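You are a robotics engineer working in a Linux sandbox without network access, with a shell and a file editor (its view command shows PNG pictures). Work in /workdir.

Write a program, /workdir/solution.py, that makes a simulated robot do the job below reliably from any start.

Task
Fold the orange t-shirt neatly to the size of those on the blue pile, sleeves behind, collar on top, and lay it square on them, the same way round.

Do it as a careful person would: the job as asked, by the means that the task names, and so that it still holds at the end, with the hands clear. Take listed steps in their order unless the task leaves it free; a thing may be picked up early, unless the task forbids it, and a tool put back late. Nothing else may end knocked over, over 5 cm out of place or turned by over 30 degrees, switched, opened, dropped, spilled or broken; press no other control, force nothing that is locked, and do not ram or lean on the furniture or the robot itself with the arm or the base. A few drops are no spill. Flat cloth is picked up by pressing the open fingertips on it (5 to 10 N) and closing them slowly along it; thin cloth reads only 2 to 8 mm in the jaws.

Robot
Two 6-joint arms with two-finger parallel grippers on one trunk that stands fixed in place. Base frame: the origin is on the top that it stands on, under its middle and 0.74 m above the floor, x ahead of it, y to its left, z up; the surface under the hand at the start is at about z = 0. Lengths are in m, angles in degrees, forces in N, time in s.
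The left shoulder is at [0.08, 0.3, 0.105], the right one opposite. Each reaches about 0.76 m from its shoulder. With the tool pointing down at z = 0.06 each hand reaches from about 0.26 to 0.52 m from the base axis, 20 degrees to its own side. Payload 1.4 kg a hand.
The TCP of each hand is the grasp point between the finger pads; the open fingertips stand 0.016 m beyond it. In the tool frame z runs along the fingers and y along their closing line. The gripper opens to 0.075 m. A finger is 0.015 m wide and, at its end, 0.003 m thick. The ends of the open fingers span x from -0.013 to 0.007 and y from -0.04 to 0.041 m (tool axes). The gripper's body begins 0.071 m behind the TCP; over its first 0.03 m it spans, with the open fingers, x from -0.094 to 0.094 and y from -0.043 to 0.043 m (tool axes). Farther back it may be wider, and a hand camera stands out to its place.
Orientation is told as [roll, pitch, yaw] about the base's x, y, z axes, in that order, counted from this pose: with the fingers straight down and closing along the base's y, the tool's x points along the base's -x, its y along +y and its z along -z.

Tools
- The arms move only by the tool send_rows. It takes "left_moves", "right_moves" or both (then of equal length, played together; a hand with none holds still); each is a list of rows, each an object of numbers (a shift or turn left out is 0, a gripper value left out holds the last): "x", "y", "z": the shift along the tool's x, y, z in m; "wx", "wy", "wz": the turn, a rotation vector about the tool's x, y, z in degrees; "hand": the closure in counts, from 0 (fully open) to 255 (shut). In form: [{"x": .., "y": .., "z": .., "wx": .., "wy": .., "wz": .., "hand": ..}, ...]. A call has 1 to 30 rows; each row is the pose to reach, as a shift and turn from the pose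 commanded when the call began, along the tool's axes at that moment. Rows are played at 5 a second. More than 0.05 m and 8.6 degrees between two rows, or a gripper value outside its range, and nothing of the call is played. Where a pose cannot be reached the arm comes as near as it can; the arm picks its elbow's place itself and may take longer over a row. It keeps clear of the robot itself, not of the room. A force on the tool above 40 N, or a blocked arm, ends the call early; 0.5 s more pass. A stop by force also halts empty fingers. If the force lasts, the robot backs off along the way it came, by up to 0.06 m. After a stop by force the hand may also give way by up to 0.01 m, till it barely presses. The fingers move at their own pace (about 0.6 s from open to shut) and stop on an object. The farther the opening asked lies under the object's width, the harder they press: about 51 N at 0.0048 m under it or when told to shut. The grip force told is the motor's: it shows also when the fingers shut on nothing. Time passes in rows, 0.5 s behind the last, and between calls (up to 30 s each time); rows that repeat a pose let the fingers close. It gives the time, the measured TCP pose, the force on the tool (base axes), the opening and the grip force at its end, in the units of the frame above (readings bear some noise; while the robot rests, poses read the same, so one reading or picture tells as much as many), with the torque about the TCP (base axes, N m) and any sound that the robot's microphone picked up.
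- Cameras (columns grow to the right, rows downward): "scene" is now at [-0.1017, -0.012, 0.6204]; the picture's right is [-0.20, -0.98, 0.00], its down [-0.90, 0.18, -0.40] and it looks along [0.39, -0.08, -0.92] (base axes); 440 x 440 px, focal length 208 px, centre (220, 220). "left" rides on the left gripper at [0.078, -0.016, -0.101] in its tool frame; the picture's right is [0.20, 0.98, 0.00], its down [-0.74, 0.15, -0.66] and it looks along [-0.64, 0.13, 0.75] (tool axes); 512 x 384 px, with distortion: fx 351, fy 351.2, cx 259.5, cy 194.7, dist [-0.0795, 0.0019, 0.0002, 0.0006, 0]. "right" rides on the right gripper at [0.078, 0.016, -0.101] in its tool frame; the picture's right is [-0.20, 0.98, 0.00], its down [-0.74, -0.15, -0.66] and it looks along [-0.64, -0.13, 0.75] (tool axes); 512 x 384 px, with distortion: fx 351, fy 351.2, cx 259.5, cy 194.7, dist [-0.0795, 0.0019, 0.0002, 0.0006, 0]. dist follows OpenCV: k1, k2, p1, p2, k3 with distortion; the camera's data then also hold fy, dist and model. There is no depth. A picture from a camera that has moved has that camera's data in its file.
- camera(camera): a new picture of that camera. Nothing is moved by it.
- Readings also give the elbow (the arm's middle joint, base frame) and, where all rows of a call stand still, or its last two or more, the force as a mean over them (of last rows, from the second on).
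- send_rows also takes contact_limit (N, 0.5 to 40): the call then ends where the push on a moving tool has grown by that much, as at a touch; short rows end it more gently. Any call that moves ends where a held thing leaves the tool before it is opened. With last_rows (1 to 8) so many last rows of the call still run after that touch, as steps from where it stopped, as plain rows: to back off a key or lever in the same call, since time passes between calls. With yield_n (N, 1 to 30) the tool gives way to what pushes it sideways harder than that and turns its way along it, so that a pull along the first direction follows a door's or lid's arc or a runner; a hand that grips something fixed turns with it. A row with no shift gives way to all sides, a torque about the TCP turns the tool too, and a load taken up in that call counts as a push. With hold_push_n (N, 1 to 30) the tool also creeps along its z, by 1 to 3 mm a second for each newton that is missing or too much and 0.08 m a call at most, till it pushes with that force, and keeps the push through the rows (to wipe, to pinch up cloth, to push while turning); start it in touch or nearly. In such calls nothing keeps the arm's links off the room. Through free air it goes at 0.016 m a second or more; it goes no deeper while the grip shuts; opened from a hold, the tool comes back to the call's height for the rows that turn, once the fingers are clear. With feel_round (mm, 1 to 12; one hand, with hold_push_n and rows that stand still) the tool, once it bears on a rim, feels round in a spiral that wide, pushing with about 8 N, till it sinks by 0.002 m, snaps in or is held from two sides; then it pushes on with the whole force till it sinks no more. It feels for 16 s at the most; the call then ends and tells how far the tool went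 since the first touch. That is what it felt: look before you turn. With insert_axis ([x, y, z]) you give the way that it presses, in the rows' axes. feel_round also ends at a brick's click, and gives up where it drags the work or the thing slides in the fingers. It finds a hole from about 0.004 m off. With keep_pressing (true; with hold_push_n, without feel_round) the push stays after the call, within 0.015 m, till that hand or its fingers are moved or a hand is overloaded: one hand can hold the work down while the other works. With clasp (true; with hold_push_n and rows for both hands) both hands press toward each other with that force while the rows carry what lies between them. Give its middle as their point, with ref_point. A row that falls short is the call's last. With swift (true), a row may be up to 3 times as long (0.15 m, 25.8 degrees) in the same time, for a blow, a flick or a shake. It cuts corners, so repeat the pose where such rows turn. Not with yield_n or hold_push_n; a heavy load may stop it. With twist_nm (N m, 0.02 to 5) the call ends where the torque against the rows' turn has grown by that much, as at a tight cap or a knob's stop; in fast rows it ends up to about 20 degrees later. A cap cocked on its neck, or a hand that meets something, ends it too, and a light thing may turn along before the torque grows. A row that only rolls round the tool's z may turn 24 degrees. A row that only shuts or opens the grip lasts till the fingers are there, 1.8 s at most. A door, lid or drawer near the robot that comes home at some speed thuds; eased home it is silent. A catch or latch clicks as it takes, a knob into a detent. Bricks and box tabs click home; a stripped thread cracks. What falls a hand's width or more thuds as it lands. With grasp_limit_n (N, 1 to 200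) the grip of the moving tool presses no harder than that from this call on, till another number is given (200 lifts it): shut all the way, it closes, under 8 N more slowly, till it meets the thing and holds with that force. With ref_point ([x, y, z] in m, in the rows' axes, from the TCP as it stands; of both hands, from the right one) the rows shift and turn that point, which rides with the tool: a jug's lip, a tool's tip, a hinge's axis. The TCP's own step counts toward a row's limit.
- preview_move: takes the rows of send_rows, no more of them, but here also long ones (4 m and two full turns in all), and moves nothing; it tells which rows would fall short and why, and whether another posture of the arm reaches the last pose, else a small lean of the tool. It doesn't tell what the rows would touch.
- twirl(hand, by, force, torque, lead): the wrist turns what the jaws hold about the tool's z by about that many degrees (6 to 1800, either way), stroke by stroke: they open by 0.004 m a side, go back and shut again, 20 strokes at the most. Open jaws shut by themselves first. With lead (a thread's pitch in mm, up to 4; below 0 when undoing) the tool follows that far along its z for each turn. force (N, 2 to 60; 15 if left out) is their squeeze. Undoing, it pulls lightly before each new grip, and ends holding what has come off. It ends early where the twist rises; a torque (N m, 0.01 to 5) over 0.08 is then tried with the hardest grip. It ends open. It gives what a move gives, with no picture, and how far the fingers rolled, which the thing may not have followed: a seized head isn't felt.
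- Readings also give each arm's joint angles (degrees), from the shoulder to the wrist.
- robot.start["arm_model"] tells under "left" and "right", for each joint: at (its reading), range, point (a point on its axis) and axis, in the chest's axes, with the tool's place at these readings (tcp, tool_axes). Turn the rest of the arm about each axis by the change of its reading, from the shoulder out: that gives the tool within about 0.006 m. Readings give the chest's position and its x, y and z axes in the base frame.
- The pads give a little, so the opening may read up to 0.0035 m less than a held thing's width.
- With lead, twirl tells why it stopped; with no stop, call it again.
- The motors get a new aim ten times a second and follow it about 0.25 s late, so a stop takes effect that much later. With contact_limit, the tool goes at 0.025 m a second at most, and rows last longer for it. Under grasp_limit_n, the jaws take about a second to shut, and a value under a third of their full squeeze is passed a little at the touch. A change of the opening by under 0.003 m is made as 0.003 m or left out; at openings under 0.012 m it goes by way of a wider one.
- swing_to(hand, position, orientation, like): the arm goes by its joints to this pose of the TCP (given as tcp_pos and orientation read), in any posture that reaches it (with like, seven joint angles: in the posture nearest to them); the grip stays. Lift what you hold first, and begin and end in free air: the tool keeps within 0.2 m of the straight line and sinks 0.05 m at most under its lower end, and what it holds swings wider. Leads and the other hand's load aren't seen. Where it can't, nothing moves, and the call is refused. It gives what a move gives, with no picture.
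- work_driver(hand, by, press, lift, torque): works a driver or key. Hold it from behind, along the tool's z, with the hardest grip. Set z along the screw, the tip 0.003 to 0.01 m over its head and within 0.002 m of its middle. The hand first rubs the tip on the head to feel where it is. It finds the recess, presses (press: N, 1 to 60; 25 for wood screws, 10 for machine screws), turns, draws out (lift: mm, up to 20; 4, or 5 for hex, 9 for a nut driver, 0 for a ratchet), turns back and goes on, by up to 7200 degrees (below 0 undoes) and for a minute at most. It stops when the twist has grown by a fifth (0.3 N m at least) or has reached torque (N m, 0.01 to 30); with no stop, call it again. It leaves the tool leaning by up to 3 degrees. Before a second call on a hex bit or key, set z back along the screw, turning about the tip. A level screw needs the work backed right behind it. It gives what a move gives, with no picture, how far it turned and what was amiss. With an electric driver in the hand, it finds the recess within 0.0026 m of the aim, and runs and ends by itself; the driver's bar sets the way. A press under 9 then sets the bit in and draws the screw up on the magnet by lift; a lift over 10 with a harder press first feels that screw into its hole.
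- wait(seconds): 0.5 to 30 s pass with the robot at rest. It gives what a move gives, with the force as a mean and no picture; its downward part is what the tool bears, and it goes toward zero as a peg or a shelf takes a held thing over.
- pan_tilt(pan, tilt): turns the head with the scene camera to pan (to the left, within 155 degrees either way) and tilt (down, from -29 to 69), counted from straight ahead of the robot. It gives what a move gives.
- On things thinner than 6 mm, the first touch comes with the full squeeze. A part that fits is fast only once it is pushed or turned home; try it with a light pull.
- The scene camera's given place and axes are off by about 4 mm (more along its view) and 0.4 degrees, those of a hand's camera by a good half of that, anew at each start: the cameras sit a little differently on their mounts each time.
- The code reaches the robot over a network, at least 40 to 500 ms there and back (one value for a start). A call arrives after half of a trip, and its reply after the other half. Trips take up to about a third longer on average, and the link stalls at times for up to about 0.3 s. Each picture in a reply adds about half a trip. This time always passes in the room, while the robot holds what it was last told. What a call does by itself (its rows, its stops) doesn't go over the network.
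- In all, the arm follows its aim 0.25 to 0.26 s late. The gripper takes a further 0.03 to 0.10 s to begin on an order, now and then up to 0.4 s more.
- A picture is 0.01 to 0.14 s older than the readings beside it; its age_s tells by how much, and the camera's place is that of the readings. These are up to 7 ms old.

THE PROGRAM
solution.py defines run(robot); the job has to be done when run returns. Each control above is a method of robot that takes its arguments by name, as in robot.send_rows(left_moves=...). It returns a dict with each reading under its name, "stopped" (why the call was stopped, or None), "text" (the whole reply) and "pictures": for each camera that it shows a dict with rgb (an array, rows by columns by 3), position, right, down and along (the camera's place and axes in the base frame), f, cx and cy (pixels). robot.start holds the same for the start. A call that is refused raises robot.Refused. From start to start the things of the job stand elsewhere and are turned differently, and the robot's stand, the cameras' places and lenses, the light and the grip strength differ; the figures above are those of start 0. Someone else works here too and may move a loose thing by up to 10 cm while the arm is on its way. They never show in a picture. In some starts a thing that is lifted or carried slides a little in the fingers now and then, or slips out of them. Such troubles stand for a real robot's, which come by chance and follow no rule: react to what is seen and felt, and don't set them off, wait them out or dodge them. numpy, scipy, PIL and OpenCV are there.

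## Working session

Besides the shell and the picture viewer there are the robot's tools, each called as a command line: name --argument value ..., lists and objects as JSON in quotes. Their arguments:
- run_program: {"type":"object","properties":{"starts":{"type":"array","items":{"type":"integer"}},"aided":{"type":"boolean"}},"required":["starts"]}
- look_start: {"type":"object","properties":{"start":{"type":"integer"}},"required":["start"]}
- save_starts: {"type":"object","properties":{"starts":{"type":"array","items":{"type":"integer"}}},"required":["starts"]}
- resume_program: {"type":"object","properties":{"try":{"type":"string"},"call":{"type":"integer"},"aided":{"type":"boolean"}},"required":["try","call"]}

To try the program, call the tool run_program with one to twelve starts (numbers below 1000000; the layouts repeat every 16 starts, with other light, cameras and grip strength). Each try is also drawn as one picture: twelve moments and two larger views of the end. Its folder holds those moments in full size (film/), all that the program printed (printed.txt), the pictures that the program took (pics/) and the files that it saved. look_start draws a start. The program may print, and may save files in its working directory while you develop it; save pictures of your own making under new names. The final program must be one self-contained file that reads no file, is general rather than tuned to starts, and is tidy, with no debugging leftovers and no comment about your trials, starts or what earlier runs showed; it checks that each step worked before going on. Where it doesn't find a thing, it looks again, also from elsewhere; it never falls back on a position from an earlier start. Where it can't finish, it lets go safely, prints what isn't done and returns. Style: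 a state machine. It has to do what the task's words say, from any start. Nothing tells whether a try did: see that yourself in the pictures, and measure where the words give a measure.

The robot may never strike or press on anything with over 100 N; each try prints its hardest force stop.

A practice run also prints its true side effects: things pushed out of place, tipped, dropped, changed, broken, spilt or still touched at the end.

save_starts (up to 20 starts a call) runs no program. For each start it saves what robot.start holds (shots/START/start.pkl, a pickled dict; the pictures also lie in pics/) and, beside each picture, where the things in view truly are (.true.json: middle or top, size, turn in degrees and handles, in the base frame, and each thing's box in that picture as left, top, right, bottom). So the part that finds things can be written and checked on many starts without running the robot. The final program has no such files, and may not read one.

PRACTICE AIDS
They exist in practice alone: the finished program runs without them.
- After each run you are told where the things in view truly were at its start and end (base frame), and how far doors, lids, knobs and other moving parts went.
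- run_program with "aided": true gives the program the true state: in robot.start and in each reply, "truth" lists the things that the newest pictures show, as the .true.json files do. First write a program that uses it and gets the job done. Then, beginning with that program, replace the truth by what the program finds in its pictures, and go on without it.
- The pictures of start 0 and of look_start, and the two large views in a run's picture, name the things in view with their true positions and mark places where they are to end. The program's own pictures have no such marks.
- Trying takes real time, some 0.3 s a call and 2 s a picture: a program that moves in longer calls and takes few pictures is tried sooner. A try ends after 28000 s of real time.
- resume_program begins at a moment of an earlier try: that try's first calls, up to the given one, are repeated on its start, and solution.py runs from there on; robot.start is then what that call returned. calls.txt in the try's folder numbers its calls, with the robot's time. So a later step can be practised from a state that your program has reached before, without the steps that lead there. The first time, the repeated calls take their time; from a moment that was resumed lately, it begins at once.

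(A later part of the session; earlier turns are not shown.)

```bash
cd /workdir; cat src/c_things.py src/d_moves.py
```

```text
# ---------------------------------------------------------------- the things on the table

# Half the outline of a t-shirt lying flat: u to the wearer's left, v from the neck's tips toward the hem.
HALF_SHIRT = np.array([[0.0, 0.012], [0.035, 0.009], [0.055, 0.0], [0.075, 0.015], [0.135, 0.041], [0.19, 0.07],
                       [0.25, 0.108], [0.196, 0.18], [0.16, 0.168], [0.16, 0.425]])
SHIRT_OUTLINE = np.vstack([HALF_SHIRT, HALF_SHIRT[:0:-1] * [-1, 1]])
SHIRT_LENGTH, SHIRT_MIDDLE = 0.425, np.array([0.0, 0.2])
CLOTH_TOP = 0.006
PACKET_LEVELS = np.array([0.008, 0.02])     # the folded shirt's edges lie between these heights
PILE_RIM = np.array([0.037, 0.024])         # what the neck and the rounded edges add to the pile's length and width


def points_along(polygon, gap):
    ring = np.vstack([polygon, polygon[:1]])
    way = np.r_[0, np.cumsum(np.linalg.norm(np.diff(ring, axis=0), axis=1))]
    return resampled(ring, way, np.arange(0, way[-1], gap))


def filled(polygon):
    return cv2.fillPoly(np.zeros(MAP_SHAPE, np.uint8), [np.round(8 * to_cell(polygon)).astype(np.int32)], 1, shift=3) > 0


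def outline_of(patch):
    contours = cv2.findContours(patch.astype(np.uint8), cv2.RETR_EXTERNAL, cv2.CHAIN_APPROX_NONE)[0]
    return from_cell(max(contours, key=len)[:, 0])


SHIRT_RIM = points_along(SHIRT_OUTLINE, 0.008)


def measure_table(table, picture):
    """Finds how far the robot's own top goes, and whether floor shows beside it, so that no wall stands there."""
    view = cv2.blur(top_view(picture, 0.0), (3, 3))
    bare = ~cv2.dilate((is_orange(view) | is_blue(view)).astype(np.uint8), disc(5)).astype(bool)
    x, y = MAP_XY[:, 0, 0], MAP_XY[0, :, 1]
    middle = np.abs(y) < 0.25
    colour = np.log(view + 1.0)
    colour -= np.median(colour[bare & middle & ((x > 0.12) & (x < 0.4))[:, None]], axis=0)
    bright = colour[..., 1] > -0.6
    alike = bright & (np.abs(colour[..., 0] - colour[..., 2]) < 0.075)
    ahead = (alike | ~bare)[:, middle].mean(1) > 0.3
    table.far = x[~ahead & (x > 0.3)].min(initial=0.7)
    rows = (x > 0.15) & (x < table.far)
    aside = (alike | ~bare)[rows].mean(0) > 0.4
    for side, sign in SIGN.items():
        table.edge[side] = np.abs(y[~aside & (sign * y > 0.25)]).min(initial=0.5)
        floor = ~bright[x > 0.17][:, np.abs(sign * y - table.edge[side] - 0.05) < 0.03].any(1)
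        table.room[side] = table.edge[side] + (0.11 if floor.mean() > 0.12 else -0.01)


def enclosing_oblong(points, toward):
    """The tightest rectangle round most of the points, its axis the nearest to toward."""
    axes = direction(heading(np.asarray(toward)) + np.radians(np.arange(-45, 45, 0.5)))
    spans = [np.percentile(points @ way.T, [1.5, 98.5], axis=0) for way in (axes, left_of(axes))]
    best = ndimage.gaussian_filter1d(np.ptp(spans[0], axis=0) * np.ptp(spans[1], axis=0), 3, mode="wrap").argmin()
    (along, across), axis = (span[:, best] for span in spans), axes[best]
    return Oblong(along.mean() * axis + across.mean() * left_of(axis), axis, np.ptp(along) / 0.97, np.ptp(across) / 0.97)


def find_pile(picture, top):
    """The blue pile, its axis pointing to the collar; None where it isn't seen."""
    view = top_view(picture, top)
    footprint = blue_patch(view) & blue_patch(top_view(picture, top / 3))
    if footprint.sum() * CELL ** 2 < 0.02:
        return None
    pile = enclosing_oblong(MAP_XY[footprint][::3], [1, 0])
    if pile.width > pile.length:
        pile = Oblong(pile.centre, left_of(pile.axis), pile.width, pile.length)
    shade = np.log(view[..., 2] + 1.0)
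    seams = np.maximum(cv2.GaussianBlur(shade, (0, 0), 3) - cv2.GaussianBlur(shade, (0, 0), 1), 0) ** 2
    along, across = np.moveaxis(pile.own(MAP_XY), -1, 0)
    inner = (signed_distance(footprint) > 0.016) & (np.abs(across) < 0.055)
    marks = [seams[inner & (np.abs(sign * along - 0.27 * pile.length) < 0.025)].mean() for sign in (1, -1)]
    axis = pile.axis * np.sign(marks[0] - marks[1])
    return Oblong(pile.centre + 0.004 * axis, axis, pile.length + PILE_RIM[0], pile.width + PILE_RIM[1])


def track_pile(picture, pile, top):
    """The pile where the blue that shows now puts it; cloth or a hand may hide any part of it."""
    view = top_view(picture, top)
    blue = is_blue(view) & is_blue(top_view(picture, top / 3))
    bare = ~(is_blue(view) | is_orange(view) | is_dark(view))
    spots = np.stack(np.meshgrid(*[np.linspace(-0.475, 0.475, 20)] * 2), -1).reshape(-1, 2)
    spots = spots * ([pile.length, pile.width] - PILE_RIM) - [0.004, 0]
    return matched(pile, spots, 1, blue - 0.5 * bare, 0.12, np.radians(32), 1.5)


def corners_of(patch):
    """The patch's protruding corners: where each is, the way into the cloth, and how sharp it is (0 to 1)."""
    outline, weights = outline_of(patch), disc(18) / disc(18).sum()
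    cover = cv2.filter2D(patch.astype(np.float32), -1, weights)
    centres = cv2.filter2D(MAP_XY * patch[..., None], -1, weights)
    share = ndimage.gaussian_filter1d(sample(cover, outline), 2, mode="wrap")
    tips = (share == ndimage.minimum_filter1d(share, 41, mode="wrap")) & (share < 0.47)
    return [(tip, unit(sample(centres, tip) / sample(cover, tip) - tip), np.clip((0.47 - part) / 0.2, 0, 1))
            for tip, part in zip(outline[tips], share[tips])]


def print_shows(view, patch):
    """Whether the pale print on the shirt's chest is to be seen."""
    red, blue = view[..., 0] + 1.0, view[..., 2]
    whole = cv2.morphologyEx(patch.astype(np.uint8), cv2.MORPH_CLOSE, disc(6)) > 0
    pale = (1 - blue / red < 0.6 * np.median((1 - blue / red)[patch])) & (red > 0.9 * np.median(red[patch]))
    return (pale & (signed_distance(whole) > 0.005)).sum() * CELL ** 2 > 0.0002


class Shirt:
    """The flat shirt's outline laid over the cloth in a top view, so that as much of their borders agree as can."""

    def __init__(self, view, expected=None, face_up=None):
        self.patch = orange_patch(view)
        self.depth = signed_distance(self.patch)
        fits = [self._refined(*guess) for guess in self._guesses(expected)]
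        self.score, self.neck, self.down = max(fits, key=lambda fit: fit[0])
        self.face_up = print_shows(view, self.patch) if face_up is None else face_up
        self.across = left_of(self.down) * (1 if self.face_up else -1)

    def point(self, uv):
        return self.neck + np.asarray(uv) @ [self.across, self.down]

    def own(self, xy):
        return (xy - self.neck) @ np.c_[self.across, self.down]

    def shows(self, uv, radius, within=0.011):
        """The share of the outline round this point that is seen as the cloth's border."""
        near = SHIRT_RIM[np.linalg.norm(SHIRT_RIM - uv, axis=1) < radius]
        return (np.abs(sample(self.depth, self.point(near))) < within).mean()

    def _guesses(self, expected):
        coarse, half = 3 * CELL, 52
        cloth = cv2.resize(self.patch.astype(np.float32), None, fx=1 / 3, fy=1 / 3, interpolation=cv2.INTER_AREA)
        cloth = np.pad(cloth, half)
        offsets = -coarse * np.stack(np.meshgrid(*[np.arange(-half, half + 1)] * 2, indexing="ij"), -1)
        found = []
        angles = np.radians(np.arange(0, 360, 4)) if expected is None else heading(expected) + np.radians(np.arange(-15, 16, 3))
        for down in direction(angles):
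            weights = shirt_weights(offsets @ np.c_[left_of(down), down] + SHIRT_MIDDLE)
            _, score, _, cell = cv2.minMaxLoc(cv2.matchTemplate(cloth, weights.astype(np.float32), cv2.TM_CCORR))
            found.append((score, from_cell(3 * np.array(cell) + 1) - SHIRT_MIDDLE[1] * down, heading(down)))
        scores = np.array([guess[0] for guess in found])
        peaks = np.flatnonzero(scores == ndimage.maximum_filter1d(scores, 7, mode="wrap"))
        return [found[k][1:] for k in peaks[np.argsort(-scores[peaks])[:3]]]

    def _refined(self, neck, angle):
        cloth = MAP_XY[::2, ::2][self.patch[::2, ::2]]

        def misfit(change):
            down = direction(angle + 5 * change[2])
            return -shirt_weights((cloth - neck - change[:2]) @ np.c_[left_of(down), down]).sum() * (2 * CELL) ** 2

        best = optimize.minimize(misfit, np.zeros(3), method="Nelder-Mead", options={
            "initial_simplex": 0.005 * np.vstack([np.zeros(3), np.eye(3)]), "xatol": 3e-4, "fatol": 1e-3})
        return -best.fun, neck + best.x[:2], direction(angle + 5 * best.x[2])


def weights_by_depth(depth, blur=0.009):
    """Cloth counts just inside the outline and against outside it: summed up, the metres of border that agree."""
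    return depth / blur ** 2 * np.exp(-0.5 * (depth / blur) ** 2) - 40 * np.clip(-depth / 0.02 - 0.5, 0, 1)


SHIRT_WEIGHTS = weights_by_depth(signed_distance(filled(SHIRT_OUTLINE + [0.4, -0.2])))


def shirt_weights(uv):
    cells = to_cell(uv + [0.4, -0.2])
    return ndimage.map_coordinates(SHIRT_WEIGHTS, [cells[..., 1], cells[..., 0]], order=1, mode="nearest")


def orange_between(picture, levels):
    return np.logical_and.reduce([orange_patch(top_view(picture, level)) for level in levels])


class Folded(Oblong):
    """The folded shirt as the scene camera sees it, its axis the nearest to toward."""

    def __init__(self, picture, levels, toward):
        self.patch = orange_between(picture, levels)
        if self.patch.sum() * CELL ** 2 < 0.005:
            raise Trouble("the shirt is not to be seen")
        box = enclosing_oblong(MAP_XY[self.patch][::3], toward)
        super().__init__(box.centre, box.axis, box.length, box.width)
        self.fill = self.patch.sum() * CELL ** 2 / (self.length * self.width)
        self.overhang = self.distance(outline_of(self.patch)).max()

    def neat(self, lengths, widths):
        return (lengths[0] < self.length < lengths[1] and widths[0] < self.width < widths[1]
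                and self.fill > 0.92 and self.overhang < 0.018)

    def found_again(self, picture, floor, guess, held):
        """Where it lies now, told by its outline, less the part round the spot at which it is held."""
        cells = MAP_XY[::3, ::3]
        rim = (np.abs(signed_distance(self.patch)[::3, ::3]) < 0.024) & (np.linalg.norm(cells - held, axis=-1) > 0.09)
        evidence = np.where(orange_between(picture, [floor + level for level in PACKET_LEVELS]), 1,
                            is_dark(top_view(picture, floor + PACKET_LEVELS.mean())) - 1)
        return matched(self.moved(guess.centre, guess.axis), self.own(cells[rim]), 2.0 * self.patch[::3, ::3][rim] - 1,
                       evidence, 0.06, np.radians(24), 0.3)


# ---------------------------------------------------------------- handling cloth

PRESS_Z = -0.004                            # aimed at this far under the top, the fingertips press with 5 to 10 N
PRESS_LAG = (0.003, 0.022)                  # and stay above their aim by this much, and this share of their reach
HEAP_TOP = 0.025
ROLL_LIMIT = np.radians(105)
HANG_CLEAR, SWING_OUT = 0.055, 0.02         # hanging cloth clears the table by this; it is swung out beyond its place
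CROSS_TRAVEL = 0.31                         # from the shoulders' foremost point to their last; it sets the packet's length
CROSS_ARC = ((CROSS_TRAVEL, 0.13), (0.2, 0.175), (0.1, 0.15), (0.03, 0.08), (0, 0.032))     # way still to go, height


def azimuth(side, xy):
    return heading(np.asarray(xy)[..., :2] - ARM_BASE[side])


def wrist_pose(side, tip, pitch, roll=0.0):
    return tip, wrist_frame(side, tip, np.array([pitch, 0.0, roll]))


PARKED = {side: wrist_pose(side, np.array([0.4, 0.31 * SIGN[side], 0.34]), np.radians(-22)) for side in SIDES}


def park(hands, sides=SIDES):
    """Takes the hands up and out of the scene camera's way."""
    sides = [side for side in sides if side in hands.adrift or np.linalg.norm(hands.tip(side) - PARKED[side][0]) > 0.002]
    up = {side: [(at(hands.tip(side)[:2], max(hands.tip(side)[2], 0.15)), None, FULL_OPENING)] for side in sides}
    away = {side: up[side] + [(*PARKED[side], None)] for side in sides}
    if not hands.adrift & set(sides) and sides and hands.can_follow(away):
        hands.follow(away, step=0.12, swift=True)
    elif sides and hands.can_follow(up):
        hands.follow(up)
    for side in sorted(sides, key=lambda side: -SIGN[side] * hands.tip(side)[1]):
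        if side in hands.adrift or np.linalg.norm(hands.measured(side)[0] - PARKED[side][0]) > 0.025:
            hands.swing(side, *PARKED[side])


class Grip:
    """A pinch at a spot. At a border one finger stays on the spot and the other sweeps in from outside."""

    def __init__(self, spot, inward, opening=0.048, slack=90, border=True, floor=0.0):
        self.spot, self.inward, self.opening, self.slack, self.border = spot, unit(inward), opening, slack, border
        self.frame, self.floor = None, floor

    def tip(self, frame, opening, z):
        closing = frame[..., 1]
        return at(self.spot, self.floor + z) - closing * (closing[..., :2] @ self.inward)[..., None] * self.border * opening / 2

    def pose(self, opening, z):
        return self.tip(self.frame, opening, z), self.frame, opening

    def choices(self, table, side, goal, turn):
        """The frames that can make it, with their costs; later the hand is to come to each goal, turned by its turn."""
        twist, flip, tilt = (np.radians(values.ravel()) for values in np.meshgrid(
            np.linspace(-self.slack, self.slack, 2 * int(np.ceil(self.slack / 15)) + 1), (-90, 90), np.arange(-50, 51, 5)))
        lean = turned(-at(left_of(self.inward), 0), np.radians(4) * self.border)
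        frames = lean @ tool_frame(heading(self.inward) + twist + flip, tilt)
        tips = self.tip(frames, self.opening, 0.0)
        usable = table.usable(side, tips, frames) & table.usable(side, tips + [0, 0, 0.04], frames)
        fingers = balls_on_hand(tips, frames, np.array([[0, sign * (self.opening / 2 + out), -up] for sign in (-1, 1)
                                                        for out, up in ((0, 0), (0.01, table.pile_top))]))
        usable &= (table.pile.distance(fingers[..., :2]).min(-1) > 0.014) | (self.floor >= table.pile_top)
        usable &= table.inside(fingers[:, ::2, :2]).min(-1) > 0.003
        roll = solve_arm(side, tips, frames)[0][:, 5]
        later_rolls = roll[:, None] - turn + azimuth(side, goal) - azimuth(side, self.spot)
        excess = np.maximum(0, np.abs(later_rolls).max(-1) - ROLL_LIMIT)
        costs = 2 * tilt ** 2 + 0.3 * np.abs(tilt) + 0.6 * np.abs(twist) + 0.02 * roll ** 4 + 0.4 * excess + 0.5 * excess ** 2
        best = [k for k in costs.argsort() if usable[k]][:120]
        if not best:
            raise Trouble(f"the {side} hand cannot pinch at {self.spot.round(3)}")
        return frames[best], costs[best]


def choose_frames(hands, grips, goals, turn=0.0):
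    """Gives each grip the frame that suits it, the two arms clear of each other; returns the cost of them."""
    for grip in grips.values():             # the outer finger has to stand on the table too
        grip.spot = grip.spot + grip.inward * grip.border * np.clip(0.012 - hands.table.inside(grip.spot - grip.opening * grip.inward), 0, 0.04)
    options = {side: grips[side].choices(hands.table, side, goals[side], turn) if side in grips
               else (hands.aim[side][1][None], np.zeros(1)) for side in SIDES}
    balls = {side: arm_balls(side, grips[side].tip(frames, 0, 0.01) if side in grips
                             else hands.tip(side)[None], frames) for side, (frames, _) in options.items()}
    room = room_between(balls["left"][:, None], balls["right"])
    costs = options["left"][1][:, None] + options["right"][1] + 60 * np.maximum(0, 0.03 - room)
    best = np.unravel_index(costs.argmin(), costs.shape)
    if room[best] < 2 * ARM_ROOM:
        raise Trouble("the hands would be in each other's way")
    for side, k in zip(SIDES, best):
        if side in grips:
            grips[side].frame = options[side][0][k]
    return costs[best]


def pinch(hands, grips, patch):
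    """Each hand looks at its spot, presses its open fingertips on it and closes them; an empty one tries again."""
    hands.follow({side: [grip.pose(grip.opening, z) for z in (0.12, 0.07)] for side, grip in grips.items()},
                 step=0.12, swift=True)
    waiting = dict(grips)
    for attempt in range(3):
        hands.follow({side: [grip.pose(grip.opening, 0.032)] for side, grip in waiting.items()})
        for side, grip in waiting.items():
            if attempt > 0:
                grip.spot = grip.spot + 0.009 * grip.inward * grip.border
            elif patch is not None:
                grip.spot = sighted(hands, side, grip.spot, patch, grip.floor + CLOTH_TOP)
        press = dict.fromkeys(waiting, PRESS_Z - 0.002 * attempt)
        hands.follow({side: [grip.pose(grip.opening, z) for z in (0.03, 0.015, 0.005, press[side], press[side])]
                      for side, grip in waiting.items()})
        hands.robot.note("touch", {s: (hands.lag(s).round(4).tolist(), hands.reading[s + "_ft_force"][2]) for s in waiting})  # DBG
        for side, grip in waiting.items():
            wanted = np.polyval(PRESS_LAG[::-1], np.linalg.norm(grip.spot - ARM_BASE[side])) * (1 + 0.2 * attempt)
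            press[side] -= np.clip(wanted + hands.lag(side)[2], -0.012, 0.008 if patch is not None else 0.0)
        steps = int(max(grip.opening for grip in waiting.values()) / 0.0095) + 1
        hands.follow({side: [grip.pose(opening, press[side]) for opening in np.linspace(grip.opening, 0, steps + 1)[1:]]
                      + [grip.pose(0, z) for z in (press[side] + 0.0015, press[side] + 0.003, max(press[side], 0) + 0.006, 0.022)]
                      for side, grip in waiting.items()})
        hands.robot.note("held", {s: hands.width(s) for s in waiting})  # DBG
        waiting = {side: grip for side, grip in grips.items() if not hands.holds(side)}
        if not waiting:
            return
    raise Trouble("the fingers keep closing on nothing")


def sighted(hands, side, spot, patch, height):
    """Where this hand has to be sent to come to the spot, as its own camera sees it."""
    picture = hands.picture(side)
    hidden = finger_pixels(picture, *hands.measured(side), hands.width(side))
    shift, fit = seen_shift(picture, hidden, is_orange, patch, height, spot)
    hands.robot.note("shift", side, shift, "fit %.2f" % fit, "lag", hands.lag(side).round(4), "tilt %.0f" % np.degrees(np.arccos(-hands.aim[side][1][2, 2])))  # DBG
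    if fit < 0.3:
        raise Trouble("the shirt is no longer where it was seen")
    return spot + shift + 0.5 * hands.lag(side)[:2]


def let_go(hands, sides, gap=0.028):
    paths = {}
    for side in sides:
        tip, fingers = hands.tip(side), hands.aim[side][1][:, 2]
        paths[side] = [(tip - back * fingers + [0, 0, up], None, opening) for back, up, opening in (
            (0, 0.002, gap), (0.008, 0.003, gap), (0.03, 0.005, gap), (0.04, 0.035, 0.06))]
    hands.follow(paths)


def fold_over(hands, inward, reach):
    """Carries each pinched edge in an arc over a line that lies reach inward of it."""
    paths = {}
    for side, radius in reach.items():
        spot, frame, radius = hands.tip(side)[:2], hands.aim[side][1], radius - 0.004
        lean = np.radians(30) if radius < 0.08 else 0.0
        paths[side] = [(at(spot + radius * (1 - np.cos(angle)) * inward, 0.012 + 0.8 * radius * np.sin(angle)),
                        turned(at(left_of(inward), 0), lean * angle / np.pi) @ frame, None)
                       for angle in np.radians(np.arange(30, 181, 30))]
    hands.follow({side: paths.get(side, [(hands.tip(side), None, None)] * 6) for side in SIDES}, step=0.03)


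def trial_paths(goals, frames, way):
    """The last of the shoulders' way in the cross fold, for the empty hands."""
    return {side: [(at(goals[side] - back * way, z), frames[side], 0.02) for back, z in ((0.05, 0.13), (0.025, 0.085), (0, 0.04))]
            for side in SIDES}


def sight_goals(hands, goals, frames, way, patch):
    """The empty hands try the places that they are to come to later; returns the corrected places."""
    paths = trial_paths(goals, frames, way)
    hands.follow({side: path[:-1] for side, path in paths.items()}, step=0.12, swift=True)
    hands.follow({side: path[-1:] for side, path in paths.items()})
    seen = {side: sighted(hands, side, goals[side], patch, CLOTH_TOP) for side in SIDES}
    hands.follow({side: [(at(goals[side], 0.1), None, None)] for side in SIDES}, step=0.12, swift=True)
    return seen


def cross_paths(grips, advance, goals, frames):
    """The shoulders' way in the cross fold: up and forward, which draws the strip along, then back over it."""
    paths = {}
    for side, goal in goals.items():
        first, taut = grips[side].spot + advance, 0.005 * unit(goal - goals[other(side)])
        paths[side] = [(at(grips[side].spot, 0.05), None, None)] + [
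            (at(goal + taut + back / CROSS_TRAVEL * (first - goal), z), frames[side] if back <= 0.1 else None, None)
            for back, z in CROSS_ARC]
    return paths


def stroke(hands, side, grip, end):
    """Feels for the cloth's top with the open fingers and brushes along just above it."""
    hands.follow({side: [grip.pose(grip.opening, z) for z in (0.12, 0.05)]}, step=0.12, swift=True)
    hands.follow({side: [grip.pose(grip.opening, z) for z in (0.03, 0.015, 0.004, 0.004)]})
    level = hands.measured(side)[0][2] + 0.008
    hands.follow({side: [(at(spot, level + up), None, None)
                         for spot, up in ((grip.spot, 0.003), (grip.spot, 0), (end, 0), (end, 0.035))]}, step=0.02)


class Held:
    """Cloth in the hands. A station gives their middle, its height, the slant of their line from y, and the pitch."""

    def __init__(self, hands, sides):
        self.hands, self.sides = hands, sides
        tips = np.array([hands.tip(side)[:2] for side in sides])
        self.middle, self.span = tips.mean(0), np.linalg.norm(tips[0] - tips[-1])
        self.slant = heading(-left_of(tips[0] - tips[-1])) if len(sides) == 2 else 0.0
        self.rolls = {side: wrist_angles(side, *hands.aim[side])[2] - azimuth(side, hands.tip(side)) + self.slant
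                      for side in sides}

    def paths(self, stations):
        paths = {side: [] for side in self.sides}
        for middle, z, slant, pitch in stations:
            for side in self.sides:
                tip = at(middle + SIGN[side] * self.span / 2 * left_of(direction(slant)), z)
                roll = np.clip(self.rolls[side] + azimuth(side, tip) - slant, -ROLL_LIMIT, ROLL_LIMIT)
                paths[side].append((*wrist_pose(side, tip, np.radians(pitch), roll), None))
        return paths

    def go(self, stations, step=0.045, swift=False):
        self.hands.follow(self.paths(stations), step, swift)

    def whole(self):
        return all(self.hands.holds(side) for side in self.sides)

    def measured_span(self):
        return np.linalg.norm(self.hands.measured("left")[0] - self.hands.measured("right")[0])

    def pull_taut(self, station, step):
        """Widens the span till the arms lag behind it."""
        while len(self.sides) == 2 and self.whole() and self.span < 0.55:
            self.hands.robot.note("span %.3f lag %.4f" % (self.span, self.span - self.measured_span()))  # DBG
            if self.span - self.measured_span() > 0.011:
                self.span = self.measured_span() + 0.001
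                return
            self.span += step
            self.go([station])

    def hang(self, lay, depth, step):
        """Lifts the cloth free of the table and pulls it taut."""
        middle = np.array([0.4, np.clip(lay.middle[1], -0.08, 0.08)])
        station = (middle, depth + HANG_CLEAR, 0.5 * lay.slant, -25)
        self.go([(self.middle, 0.12, self.slant, -80),
                 ((self.middle + middle) / 2, 0.75 * depth, (self.slant + station[2]) / 2, -45), station], 0.07, swift=True)
        self.pull_taut(station, step)

    def lay_down(self, lay, depth):
        """Shakes the cloth out, swings its lower end outward and draws it flat toward the robot."""
        top, start = depth + HANG_CLEAR, max(depth - 0.145, 0.2)
        for short in (0, 0.02, 0.04, 0.07, 0.1):
            far = depth + SWING_OUT - short
            strokes = [(start, top - drop, -25) for drop in (0, 0.09, 0, 0.09, 0, 0, 0)]
            strokes += [(out, top, -25) for out in np.linspace(start, far, 4)[1:]]
            strokes += [(min(z + 0.003, far - 0.75 * (top - z)), z, np.interp(z, (0.08, top), (-80, -25)))
                        for z in np.linspace(top, 0.09, round(top / 0.06))[1:]]
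            strokes += [(0.055, 0.055, -83), (0.027, 0.03, -87), (0.01, 0.017, -91), (0.0, 0.006, -95)]
            try:
                rows = self.hands.plan(self.paths([(lay.middle + out * direction(lay.slant), z, lay.slant, pitch)
                                                   for out, z, pitch in strokes]), 0.1, swift=True)
            except Trouble as trouble:
                self.hands.robot.note("lay shortened", short, trouble)  # DBG
                self.span -= short / 4
                continue
            self.hands.robot.note("lay", lay.middle.round(3), np.degrees(lay.slant).round(), "depth %.3f" % depth, len(strokes), len(rows[self.sides[0]]))  # DBG
            return self.hands.play(rows, swift=True)
        raise Trouble("the cloth cannot be laid where there is room for it")
```

```bash
cd /workdir; cat src/e_plan.py src/e_tow.py
```

```text
# ---------------------------------------------------------------- where to take the shirt and where to lay it

BARRED = 20.0
SHOULDER_HOLD, HEM_HOLD, SLEEVE_HOLD = np.array([[0.12, 0.06], [0.14, 0.405], [0.223, 0.112]])
HANDLES = np.array([SHOULDER_HOLD, SHOULDER_HOLD * [-1, 1], HEM_HOLD * [-1, 1], HEM_HOLD, SLEEVE_HOLD, SLEEVE_HOLD * [-1, 1]])
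SHOULDERS, HEMS, SLEEVES = (0, 1), (2, 3), (4, 5)
TOP_HOLDS, HEM_HOLDS, SIDE_HOLDS = [(0, 1), (1, 0), (4, 5), (5, 4)], [(2, 3), (3, 2)], [(0, 3), (3, 0), (1, 2), (2, 1)]
HOLDS = TOP_HOLDS + HEM_HOLDS + SIDE_HOLDS                              # the left hand's handle, then the right one's
FOLD_HOLD = np.array([[0.106, 0.05], HEM_HOLD])                         # the shoulder on the first fold's line, and the hem
SLEEVE_END, HEM_CORNER = np.array([0.245, 0.113]), np.array([0.16, 0.413])
STRIP_WIDTH = 0.178
STRIP_BITE = np.array([0.045, 0.021])                                   # from the strip's end and side to a shoulder's grip
SHOULDER_SIGNS = (-1, 1), (1, -1)                                       # the strip's sides that the two hands may take
ADVANCES = np.arange(-0.02, 0.23, 0.03)                                 # how far the shoulders may be drawn forward
SHIRT_SPOTS = np.vstack([SHIRT_RIM[::4], SHIRT_MIDDLE + 0.55 * (SHIRT_RIM[::8] - SHIRT_MIDDLE)])
ROBOT_FEET = [Oblong((0.06, y), (0, 1), 0.21, 0.1) for y in (0.3, -0.3)] + [Oblong((0.01, 0), (0, 1), 0.1, 0.1)]


class Lay:
    """Where the hands end when they lay cloth down; it then lies beyond them, toward slant. May hold arrays."""

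    def __init__(self, middle, slant):
        self.middle, self.slant = middle, slant

    def __getitem__(self, index):
        return Lay(self.middle[index], self.slant[index])

    def place(self, spots):
        """From (to the left along the hands' line, out from it) to the table."""
        out = direction(self.slant)[..., None, :]
        return self.middle[..., None, :] + spots[:, :1] * left_of(out) + spots[:, 1:] * out

    def ends(self, span):
        return dict(zip(SIDES, self.place(np.array([[span / 2, 0], [-span / 2, 0]]))))

    def way(self, hold, uv):
        """Where a direction on the shirt will point when it is laid down from this hold."""
        return unit(np.subtract(*self.place(as_held(hold, np.array([uv, [0, 0]]))[0])))


def as_held(hold, uv):
    """Points of the shirt in a lay's terms when it is held at these two points; and whether it then lies face up."""
    middle, line = hold.mean(0), unit(hold[0] - hold[1])
    sense = np.sign(left_of(line) @ (SHIRT_MIDDLE - middle))
    return (uv - middle) @ np.c_[line, sense * left_of(line)], sense > 0


def hanging_depth(hold):
    return as_held(hold, SHIRT_OUTLINE)[0][:, 1].max()


def loose_depth(span):
    """How far down cloth may hang that is held at two unknown points this far apart."""
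    return np.clip(0.59 - 0.55 * span, 0.32, 0.43)


def shoulders_of(strip, signs):
    return np.array([strip.point(strip.length / 2 - STRIP_BITE[0], sign * (strip.width / 2 - STRIP_BITE[1])) for sign in signs])


def shoulder_grips(strip, signs):
    return {side: Grip(spot, -direction(heading(strip.axis) + sign * np.radians(18)), opening=0.042, slack=18)
            for side, sign, spot in zip(SIDES, signs, shoulders_of(strip, signs))}


class Planner:
    """Knows what each place on the table costs, and the cheapest way from any hold on the shirt to its first fold."""

    def __init__(self, hands):
        table = hands.table
        self.hands, self.table, self.pile = hands, table, table.pile
        self.inside = table.inside(MAP_XY)
        self.clear = np.minimum.reduce([thing.distance(MAP_XY) for thing in ROBOT_FEET + [table.pile]])
        self.reach, self.pinching, self.landing = {}, {}, {}
        for side in SIDES:
            self.reach[side], some_way = self._reach(side)
            awkward = BARRED * (self.clear < 0.03) + 10 * np.maximum(0, 0.06 - self.clear) + 40 * np.maximum(0, 0.1 - MAP_XY[..., 0])
            awkward += 25 * np.maximum(0, 0.25 - np.linalg.norm(MAP_XY - ARM_BASE[other(side)], axis=-1))
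            self.pinching[side] = self.reach[side] + awkward + BARRED * (self.inside < 0) + 20 * np.maximum(0, 0.04 - self.inside)
            self.landing[side] = some_way + awkward + 40 * np.maximum(0, 0.02 - self.inside)
        self.lying = 25 * np.clip(1 - self.clear / 0.025, 0, 1) + 4 * np.clip(-self.inside / 0.05 + 0.2, 0, 3)
        x, y, slant = np.meshgrid(np.arange(0.12, 0.42, 0.015), np.arange(-0.3, 0.31, 0.015),
                                  np.radians(np.arange(-70, 71, 7)))
        self.lays = Lay(np.c_[x.ravel(), y.ravel()], slant.ravel())
        self.collar_hand = "left" if table.pile.centre[1] > 0 else "right"
        self.first_side = SIGN[self.collar_hand]
        self.fold_hold = self.by_hand(FOLD_HOLD * [self.first_side, 1])
        self.fold_lay, self.usual_lay = self._fold_lay(), self.loose_lay(0.34)[0]
        self.to_go, self.best_lay = self._routes()

    def by_hand(self, shoulder_and_hem):
        """The two in the order left hand, right hand."""
        return shoulder_and_hem[::self.first_side]

    def _reach(self, side):
        """Costs by how far the tool has to lean to get down at each place: turned any way, and turned as suits it best."""
        stride = 10
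        angles = np.radians(np.stack(np.meshgrid((0, -90, 90), np.arange(-130, -39, 9), (-25, 0, 25),
                                                 indexing="ij"), -1)[..., [1, 2, 0]].reshape(3, -1, 3))
        spots = at(MAP_XY[stride // 2::stride, stride // 2::stride], 0.0)
        near = np.linalg.norm(spots[..., :2] - ARM_BASE[side], axis=-1) < 0.7
        tips, angles = np.broadcast_arrays(spots[near][:, None, None], angles)
        frames = wrist_frame(side, tips, angles)
        lean = np.where(self.table.usable(side, tips, frames), np.arccos(-frames[..., 2, 2].clip(-1, 1)), 9).min(-1)
        costs = np.full((2, *near.shape), BARRED)
        costs[:, near] = np.minimum(BARRED, [0.8 * (lean[:, 0] ** 2 + lean[:, 1:].min(-1) ** 2), 1.6 * lean.min(-1) ** 2])
        costs += 10 * np.maximum(0, np.linalg.norm(spots[..., :2] - ARM_BASE[side], axis=-1) - 0.5)
        return [cv2.resize(layer, MAP_SHAPE[::-1]) for layer in costs]

    def pair_cost(self, left, right):
        slant = heading(-left_of(left - right))
        return (sample(self.pinching["left"], left) + sample(self.pinching["right"], right)
                + 0.2 * slant ** 2 + BARRED * (np.abs(slant) > np.radians(100)))

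    def lay_costs(self, span, depth, spots):
        """For each lay: the hands' reach at both ends of their way, and the room that the cloth finds."""
        costs = sample(self.lying, self.lays.place(spots)).mean(-1) + 0.15 * self.lays.slant ** 2
        for side, sign in SIGN.items():
            end, top = np.moveaxis(self.lays.place(np.array([[sign * span / 2, 0], [sign * span / 2, depth + SWING_OUT]])), 1, 0)
            stretch = np.hypot(np.linalg.norm(top - ARM_BASE[side], axis=-1) - SHOULDER[0], depth + HANG_CLEAR - SHOULDER[1])
            costs += 0.7 * sample(self.landing[side], end) + 30 * np.maximum(0, stretch - 0.715)
            costs += 60 * np.maximum(0, sign * top[:, 1] + 0.07 - self.table.room[side])
            costs += 30 * np.maximum(0, 0.27 - np.linalg.norm(top - ARM_BASE[side], axis=-1))
        return costs

    def _hold_costs(self, hold):
        spots = as_held(hold, SHIRT_SPOTS)[0]
        spots[:, 1] = np.abs(spots[:, 1])
        return self.lay_costs(np.linalg.norm(hold[0] - hold[1]), hanging_depth(hold), spots)

    def _placed(self, hold, uv):
        return np.moveaxis(self.lays.place(as_held(hold, uv)[0]), 1, 0)

    def loose_lay(self, span):
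        """The lay for cloth of unknown shape, with its far corners on the table and in reach, and the span for it."""
        options = []
        for used in np.linspace(span, min(span, 0.34), 5):
            spots = np.array([[along * min(used, 0.55 - 0.7 * out), out] for along in np.linspace(-0.54, 0.54, 7) for out in (0, 0.1, 0.2, 0.3)])
            far = self.lays.place(spots[3::4])
            costs = np.minimum(*(sample(self.reach[side], far) for side in SIDES)).clip(0, 2).mean(-1)
            costs += self.lay_costs(used, loose_depth(span), spots) + 12 * (span - used)
            costs += 0.7 * np.minimum(3, self.pair_cost(*np.moveaxis(self.lays.place(np.array([[used / 2, 0], [-used / 2, 0]])), 1, 0)))
            options.append((costs.min(), self.lays[costs.argmin()], used))
        return min(options, key=lambda option: option[0])[1:]

    def _fold_lay(self):
        """The first fold's lay leaves the other side in reach, and the shoulders in reach of both hands."""
        hold, second = self.fold_hold, np.array([SLEEVE_END, HEM_CORNER]) * [-self.first_side, 1]
        costs = self._hold_costs(hold)
        for side, spot in zip(SIDES, self._placed(hold, self.by_hand(second))):
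            costs += 1.5 * sample(self.reach[side], spot) + 60 * np.maximum(0, 0.025 - sample(self.inside, spot))
        rim = self._placed(hold, SHIRT_OUTLINE[SHIRT_OUTLINE[:, 0] * self.first_side < 0.14])
        costs += 70 * np.maximum(0, 0.045 - self.pile.distance(rim).min(0))
        middle, neck = self._placed(hold, np.array([[0, SHIRT_LENGTH / 2], [0, 0]]))
        strips = Oblong(middle, neck - middle, SHIRT_LENGTH, STRIP_WIDTH + 0.008)
        costs += np.min([self.crossing_costs(shoulders_of(strips, signs), strips.axis) for signs in SHOULDER_SIGNS], (0, 1))
        return self.lays[min(costs.argsort()[:600:3], key=lambda k: costs[k] + np.mean([
            self._crowding(strips.moved(middle[k] + shift, strips.axis[k])) for shift in (0.015 * strips.axis[k], [-0.015, 0])]))]

    def _crowding(self, strip):
        """The cost of the two hands' frames at the strip's shoulders."""
        signs = min(SHOULDER_SIGNS, key=lambda signs: self.pair_cost(*shoulders_of(strip, signs)))
        try:
            return choose_frames(self.hands, shoulder_grips(strip, signs), dict(zip(SIDES, shoulders_of(strip, signs))))
        except Trouble:
            return 6.0

    def crossing_costs(self, shoulders, axis):
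        """For each advance: the cost of the cross fold with the left and the right hand at these shoulders."""
        costs = []
        for advance in ADVANCES:
            goals = shoulders + (advance - CROSS_TRAVEL) * axis
            corners = np.concatenate([goals - 0.04 * axis, goals + 0.18 * axis])
            costs.append(self.pair_cost(*shoulders) + 2 * advance
                         + sum(sample(self.landing[side], goal) for side, goal in zip(SIDES, goals))
                         + 40 * np.maximum(0, 0.08 - self.pile.distance(corners).min(0))
                         + 40 * np.maximum(0, 0.05 - np.minimum(sample(self.clear, corners), sample(self.inside, corners)).min(0)))
        return np.array(costs)

    def _routes(self):
        """For each hold: the cost of getting from it to the first fold, and the lay that leads there."""
        own, onward, folding = [], [], []
        for hold in HOLDS:
            points = HANDLES[list(hold)]
            own.append(1 + self._hold_costs(points))
            handles = self._placed(points, HANDLES)
            onward.append([self.pair_cost(handles[left], handles[right]) + BARRED * (hold in TOP_HOLDS and (left, right) not in HEM_HOLDS)
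                           for left, right in HOLDS])
            ready = as_held(points, points)[1] and hold not in TOP_HOLDS and (self.first_side < 0) not in hold
            folding.append(2 * self.pair_cost(*self._placed(points, self.fold_hold)) + (0 if ready else np.inf))
        to_go = np.full(len(HOLDS), np.inf)
        for _ in range(4):
            totals = np.array(own) + np.minimum(folding, (np.array(onward) + to_go[:, None]).min(1))
            to_go = totals.min(1)
        return dict(zip(HOLDS, to_go)), {hold: self.lays[k] for hold, k in zip(HOLDS, totals.argmin(1))}


def choose_crossing(hands, planner, strip):
    """The best cross fold that the arms can do: grips, advance, goals, and the hands' frames at the goals."""
    options = [(cost, signs, advance * strip.axis) for signs in SHOULDER_SIGNS
               for cost, advance in zip(planner.crossing_costs(shoulders_of(strip, signs), strip.axis), ADVANCES)]
    for cost, signs, advance in sorted(options, key=lambda option: option[0]):
        grips = shoulder_grips(strip, signs)
        goals = {side: grip.spot + advance - CROSS_TRAVEL * strip.axis for side, grip in grips.items()}
        try:
            choose_frames(hands, grips, goals)
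            paths = cross_paths(grips, advance, goals, dict.fromkeys(SIDES))
            rows = hands.plan({side: [grips[side].pose(0, z) for z in (0.12, 0.01)] + paths[side] for side in SIDES})
        except Trouble:
            continue
        frames = {side: rows[side][-1][1] for side in SIDES}
        if hands.can_follow(trial_paths(goals, frames, -strip.axis)):
            hands.robot.note("crossing cost %.1f advance %.2f room %.3f" % (cost, advance @ strip.axis, room_between(*(arm_balls(s, *g.pose(0, 0.01)[:2]) for s, g in grips.items()))), signs, "tilts", [int(np.degrees(np.arccos(-f[2, 2]))) for f in [g.frame for g in grips.values()] + list(frames.values())])  # DBG
            return grips, advance, goals, frames
    raise Trouble("the hands cannot fold the strip where it lies")


# ---------------------------------------------------------------- towing the folded shirt onto the pile

TOW_BITE = 0.047                            # from a corner of the closed end to the hand
TOW_BAR = 0.16                              # from the hand back to the point that follows like a trailer's axle
TOW_BOW = 0.06                              # over the pile the hand leaves the straight way by this much at most
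TOW_STOPS = (0.2, 0.12, 0.055, 0.008)       # this far before its place the packet is looked at
UPRIGHT = [0, 0, 1]


def drawbar(packet, corner):
    """The hand's spot at this corner of the closed end, with the packet's diagonal for an axis."""
    tip = packet.point(packet.length / 2, corner * packet.width / 2)
    return packet.moved(tip - TOW_BITE * unit(tip - packet.centre), tip - packet.centre)


def trailing(packet, corner, spots, angles):
    """The packet as it lies when the hand is at these spots and its diagonal has these headings."""
    bar = drawbar(packet, corner)
    return packet.moved(spots - np.linalg.norm(bar.centre - packet.centre) * direction(angles),
                        direction(angles + heading(packet.axis) - heading(bar.axis)))


def drawn(spot, angle, to):
    """The diagonal's heading when the hand has gone on a little."""
    return nearest_turn(heading(to - spot + TOW_BAR * direction(angle)), angle)


def steered(spot, angle, goal, short):
    """The hand's spots and the headings till that far before the goal, on a bow that brings the rear into line."""
    (start, aside), spots, angles = np.moveaxis(goal.own(spot), -1, 0), [spot], [angle]
    step = np.maximum(-short - start, 0) / 8
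    for k in range(1, 9):
        rest, rear = -start - k * step, aside - TOW_BAR * np.sin(angles[-1] - heading(goal.axis))
        bow = np.clip(0.8 * rest, 0, TOW_BOW)
        wanted = np.clip(-rear / np.expm1(np.maximum(rest - 0.02, 0.03) / TOW_BAR), -bow, bow)
        aside = aside + np.clip(wanted - aside, -step, step)
        spots.append(goal.point(-rest[..., None], aside[..., None]))
        angles.append(drawn(spots[-2], angles[-1], spots[-1]))
    return np.stack(spots[1:], -2), np.stack(angles[1:], -1)


def tow_ways(table, packet, goal, corner):
    """Ways to the pile's corner and from there to the goal: their costs, the hand's spots and the headings."""
    start, end = drawbar(packet, corner), drawbar(goal, corner)
    entry = goal.point(-goal.length / 2, -corner * goal.width / 2)
    lead, trail, first, last = (values.reshape(-1, 1, 1) for values in np.meshgrid(
        np.linspace(0.04, 0.4, 5), np.linspace(0.04, 0.4, 5), np.radians(np.arange(-80, 81, 20)), np.radians(np.arange(-90, 91, 15))))
    knots = [start.centre, start.centre + lead * direction(heading(start.axis) + first[..., 0]),
             entry - trail * direction(heading(end.axis) + last[..., 0]), entry]
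    t = np.linspace(0, 1, 21)[:, None]
    spots = (1 - t) ** 3 * knots[0] + 3 * t * (1 - t) ** 2 * knots[1] + 3 * t ** 2 * (1 - t) * knots[2] + t ** 3 * knots[3]
    angles = np.full(spots.shape[:2], heading(start.axis))
    for k in range(1, len(t)):
        angles[:, k] = drawn(spots[:, k - 1], angles[:, k - 1], spots[:, k])
    skew = nearest_turn(angles[:, -1] - heading(end.axis), 0)
    spots, angles = (np.concatenate(parts, 1) for parts in zip((spots, angles), steered(spots[:, -1], angles[:, -1], end, 0.0)))
    steps = np.diff(spots, axis=1)
    lengths, sideways = np.linalg.norm(steps, axis=-1), np.abs(nearest_turn(heading(steps) - angles[:, :-1], 0))
    costs = (lengths * (0.5 + 3 * sideways ** 4)).sum(1) + 2 * skew ** 2 + 30 * nearest_turn(angles[:, -1] - heading(end.axis), 0) ** 2
    lying = trailing(packet, corner, spots[..., None, :], angles[..., None])
    rim = packet.own(points_along(packet.corners(), 0.05))
    rim, free = lying.point(rim[:, :1], rim[:, 1:]), np.linalg.norm(rim - packet.own(start.centre), axis=1) > 0.09
    costs += 30 * np.maximum(0, 0.005 - np.min([foot.distance(rim) for foot in ROBOT_FEET], 0)).max((1, 2))
    costs += 20 * np.maximum(0, -0.015 - table.inside(rim[:, :len(t)])).max((1, 2))
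    costs += 40 * np.maximum(0, 0.015 - table.pile.distance(rim[:, :len(t), free])).max((1, 2))
    return costs, spots, angles


class Tow:
    """One hand that holds a corner of the packet's closed end raised, so that the rest of it trails flat behind."""

    def __init__(self, hands, side, packet, corner):
        self.hands, self.side, self.packet, self.corner = hands, side, packet, corner
        bar, self.top = drawbar(packet, corner), hands.table.pile_top
        self.grip = Grip(bar.centre, -bar.axis, opening=0.055, slack=15, floor=hands.table.floor(bar.centre))
        self.first = self.angle = heading(bar.axis)

    def path(self, spots, angles, lift=0.032):
        """The hand's poses: low over the table, and that high over the pile."""
        heights = np.interp(self.hands.table.pile.distance(spots), (-0.04, 0, 0.05, 0.1), self.top + np.array([lift, 0.04, 0.04, -0.005]))
        unturned = wrist_angles(self.side, *self.grip.pose(0, 0)[:2])[2] + azimuth(self.side, spots) - azimuth(self.side, self.grip.spot)
        turns = np.clip(angles - self.first, unturned - ROLL_LIMIT, unturned + ROLL_LIMIT)
        return {self.side: [(at(spot, z), turned(UPRIGHT, turn) @ self.grip.frame, None) for spot, z, turn in zip(spots, heights, turns)]}

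    def spot(self):
        return self.hands.tip(self.side)[:2]

    def draw(self, spots, angles):
        try:
            self.hands.follow(self.path(spots, angles), step=0.03)
        finally:
            self.angle = angles[np.linalg.norm(spots - self.spot(), axis=1).argmin()]
        if not self.hands.holds(self.side):
            raise Trouble("the shirt slipped out of the fingers")

    def expected(self):
        """Where the packet should be, going by the hand."""
        return trailing(self.packet, self.corner, self.spot(), self.angle)

    def steer(self, seen, goal, short):
        """Draws the packet on from where it is seen, till that far before the goal."""
        bar = drawbar(seen, self.corner)
        spots, angles = steered(bar.centre, nearest_turn(heading(bar.axis), self.angle), drawbar(goal, self.corner), short)
        self.draw(spots + self.spot() - bar.centre, angles)

    def set_down(self, seen, goal):
        """Lowers the corner so that the packet's middle comes to the goal's, and lets it go."""
        bar = drawbar(seen, self.corner)
        ahead, aside = bar.own(goal.centre) - bar.own(seen.centre)
        spot = self.spot() + max(ahead, 0) * bar.axis + np.clip(aside, -0.015, 0.015) * left_of(bar.axis)
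        frame = self.hands.aim[self.side][1]
        self.hands.follow({self.side: [(at(spot, self.top + 0.014), frame, None)]}, step=0.015)
        let_go(self.hands, [self.side], gap=0.035)


def choose_tow(hands, packet, goal):
    """The hand's hold and its way to the pile: the best that an arm can do."""
    options = []
    for corner in (-1, 1):
        costs, spots, angles = tow_ways(hands.table, packet, goal, corner)
        for side in SIDES:
            reach = np.linalg.norm(spots - ARM_BASE[side], axis=-1)
            strain = 20 * np.maximum(0, 0.17 - reach) + 10 * np.maximum(0, reach - 0.47) + 20 * np.maximum(0, 0.14 - spots[..., 0])
            totals = costs + strain.max(1) + strain.mean(1)
            options += [(totals[k], side, corner, spots[k], angles[k]) for k in totals.argsort()[:40:8]]
    for cost, side, corner, spots, angles in sorted(options, key=lambda option: option[0]):
        tow = Tow(hands, side, packet, corner)
        try:
            choose_frames(hands, {side: tow.grip}, {side: spots}, angles - angles[0])
        except Trouble:
            continue
        if hands.can_follow({side: [tow.grip.pose(0, 0.12)] + tow.path(spots, angles, 0.014)[side]}):
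            count = 1 + np.argmax(np.linalg.norm(spots - spots[-1], axis=1) < TOW_STOPS[0] + 0.02)
            hands.robot.note("tow", side, corner, "cost %.1f" % cost, "headings", np.degrees(angles[[0, 20, -1]]).round(), count)  # DBG
            return tow, spots[:count], angles[:count]
    raise Trouble("no hand can tow the shirt to the pile")
```

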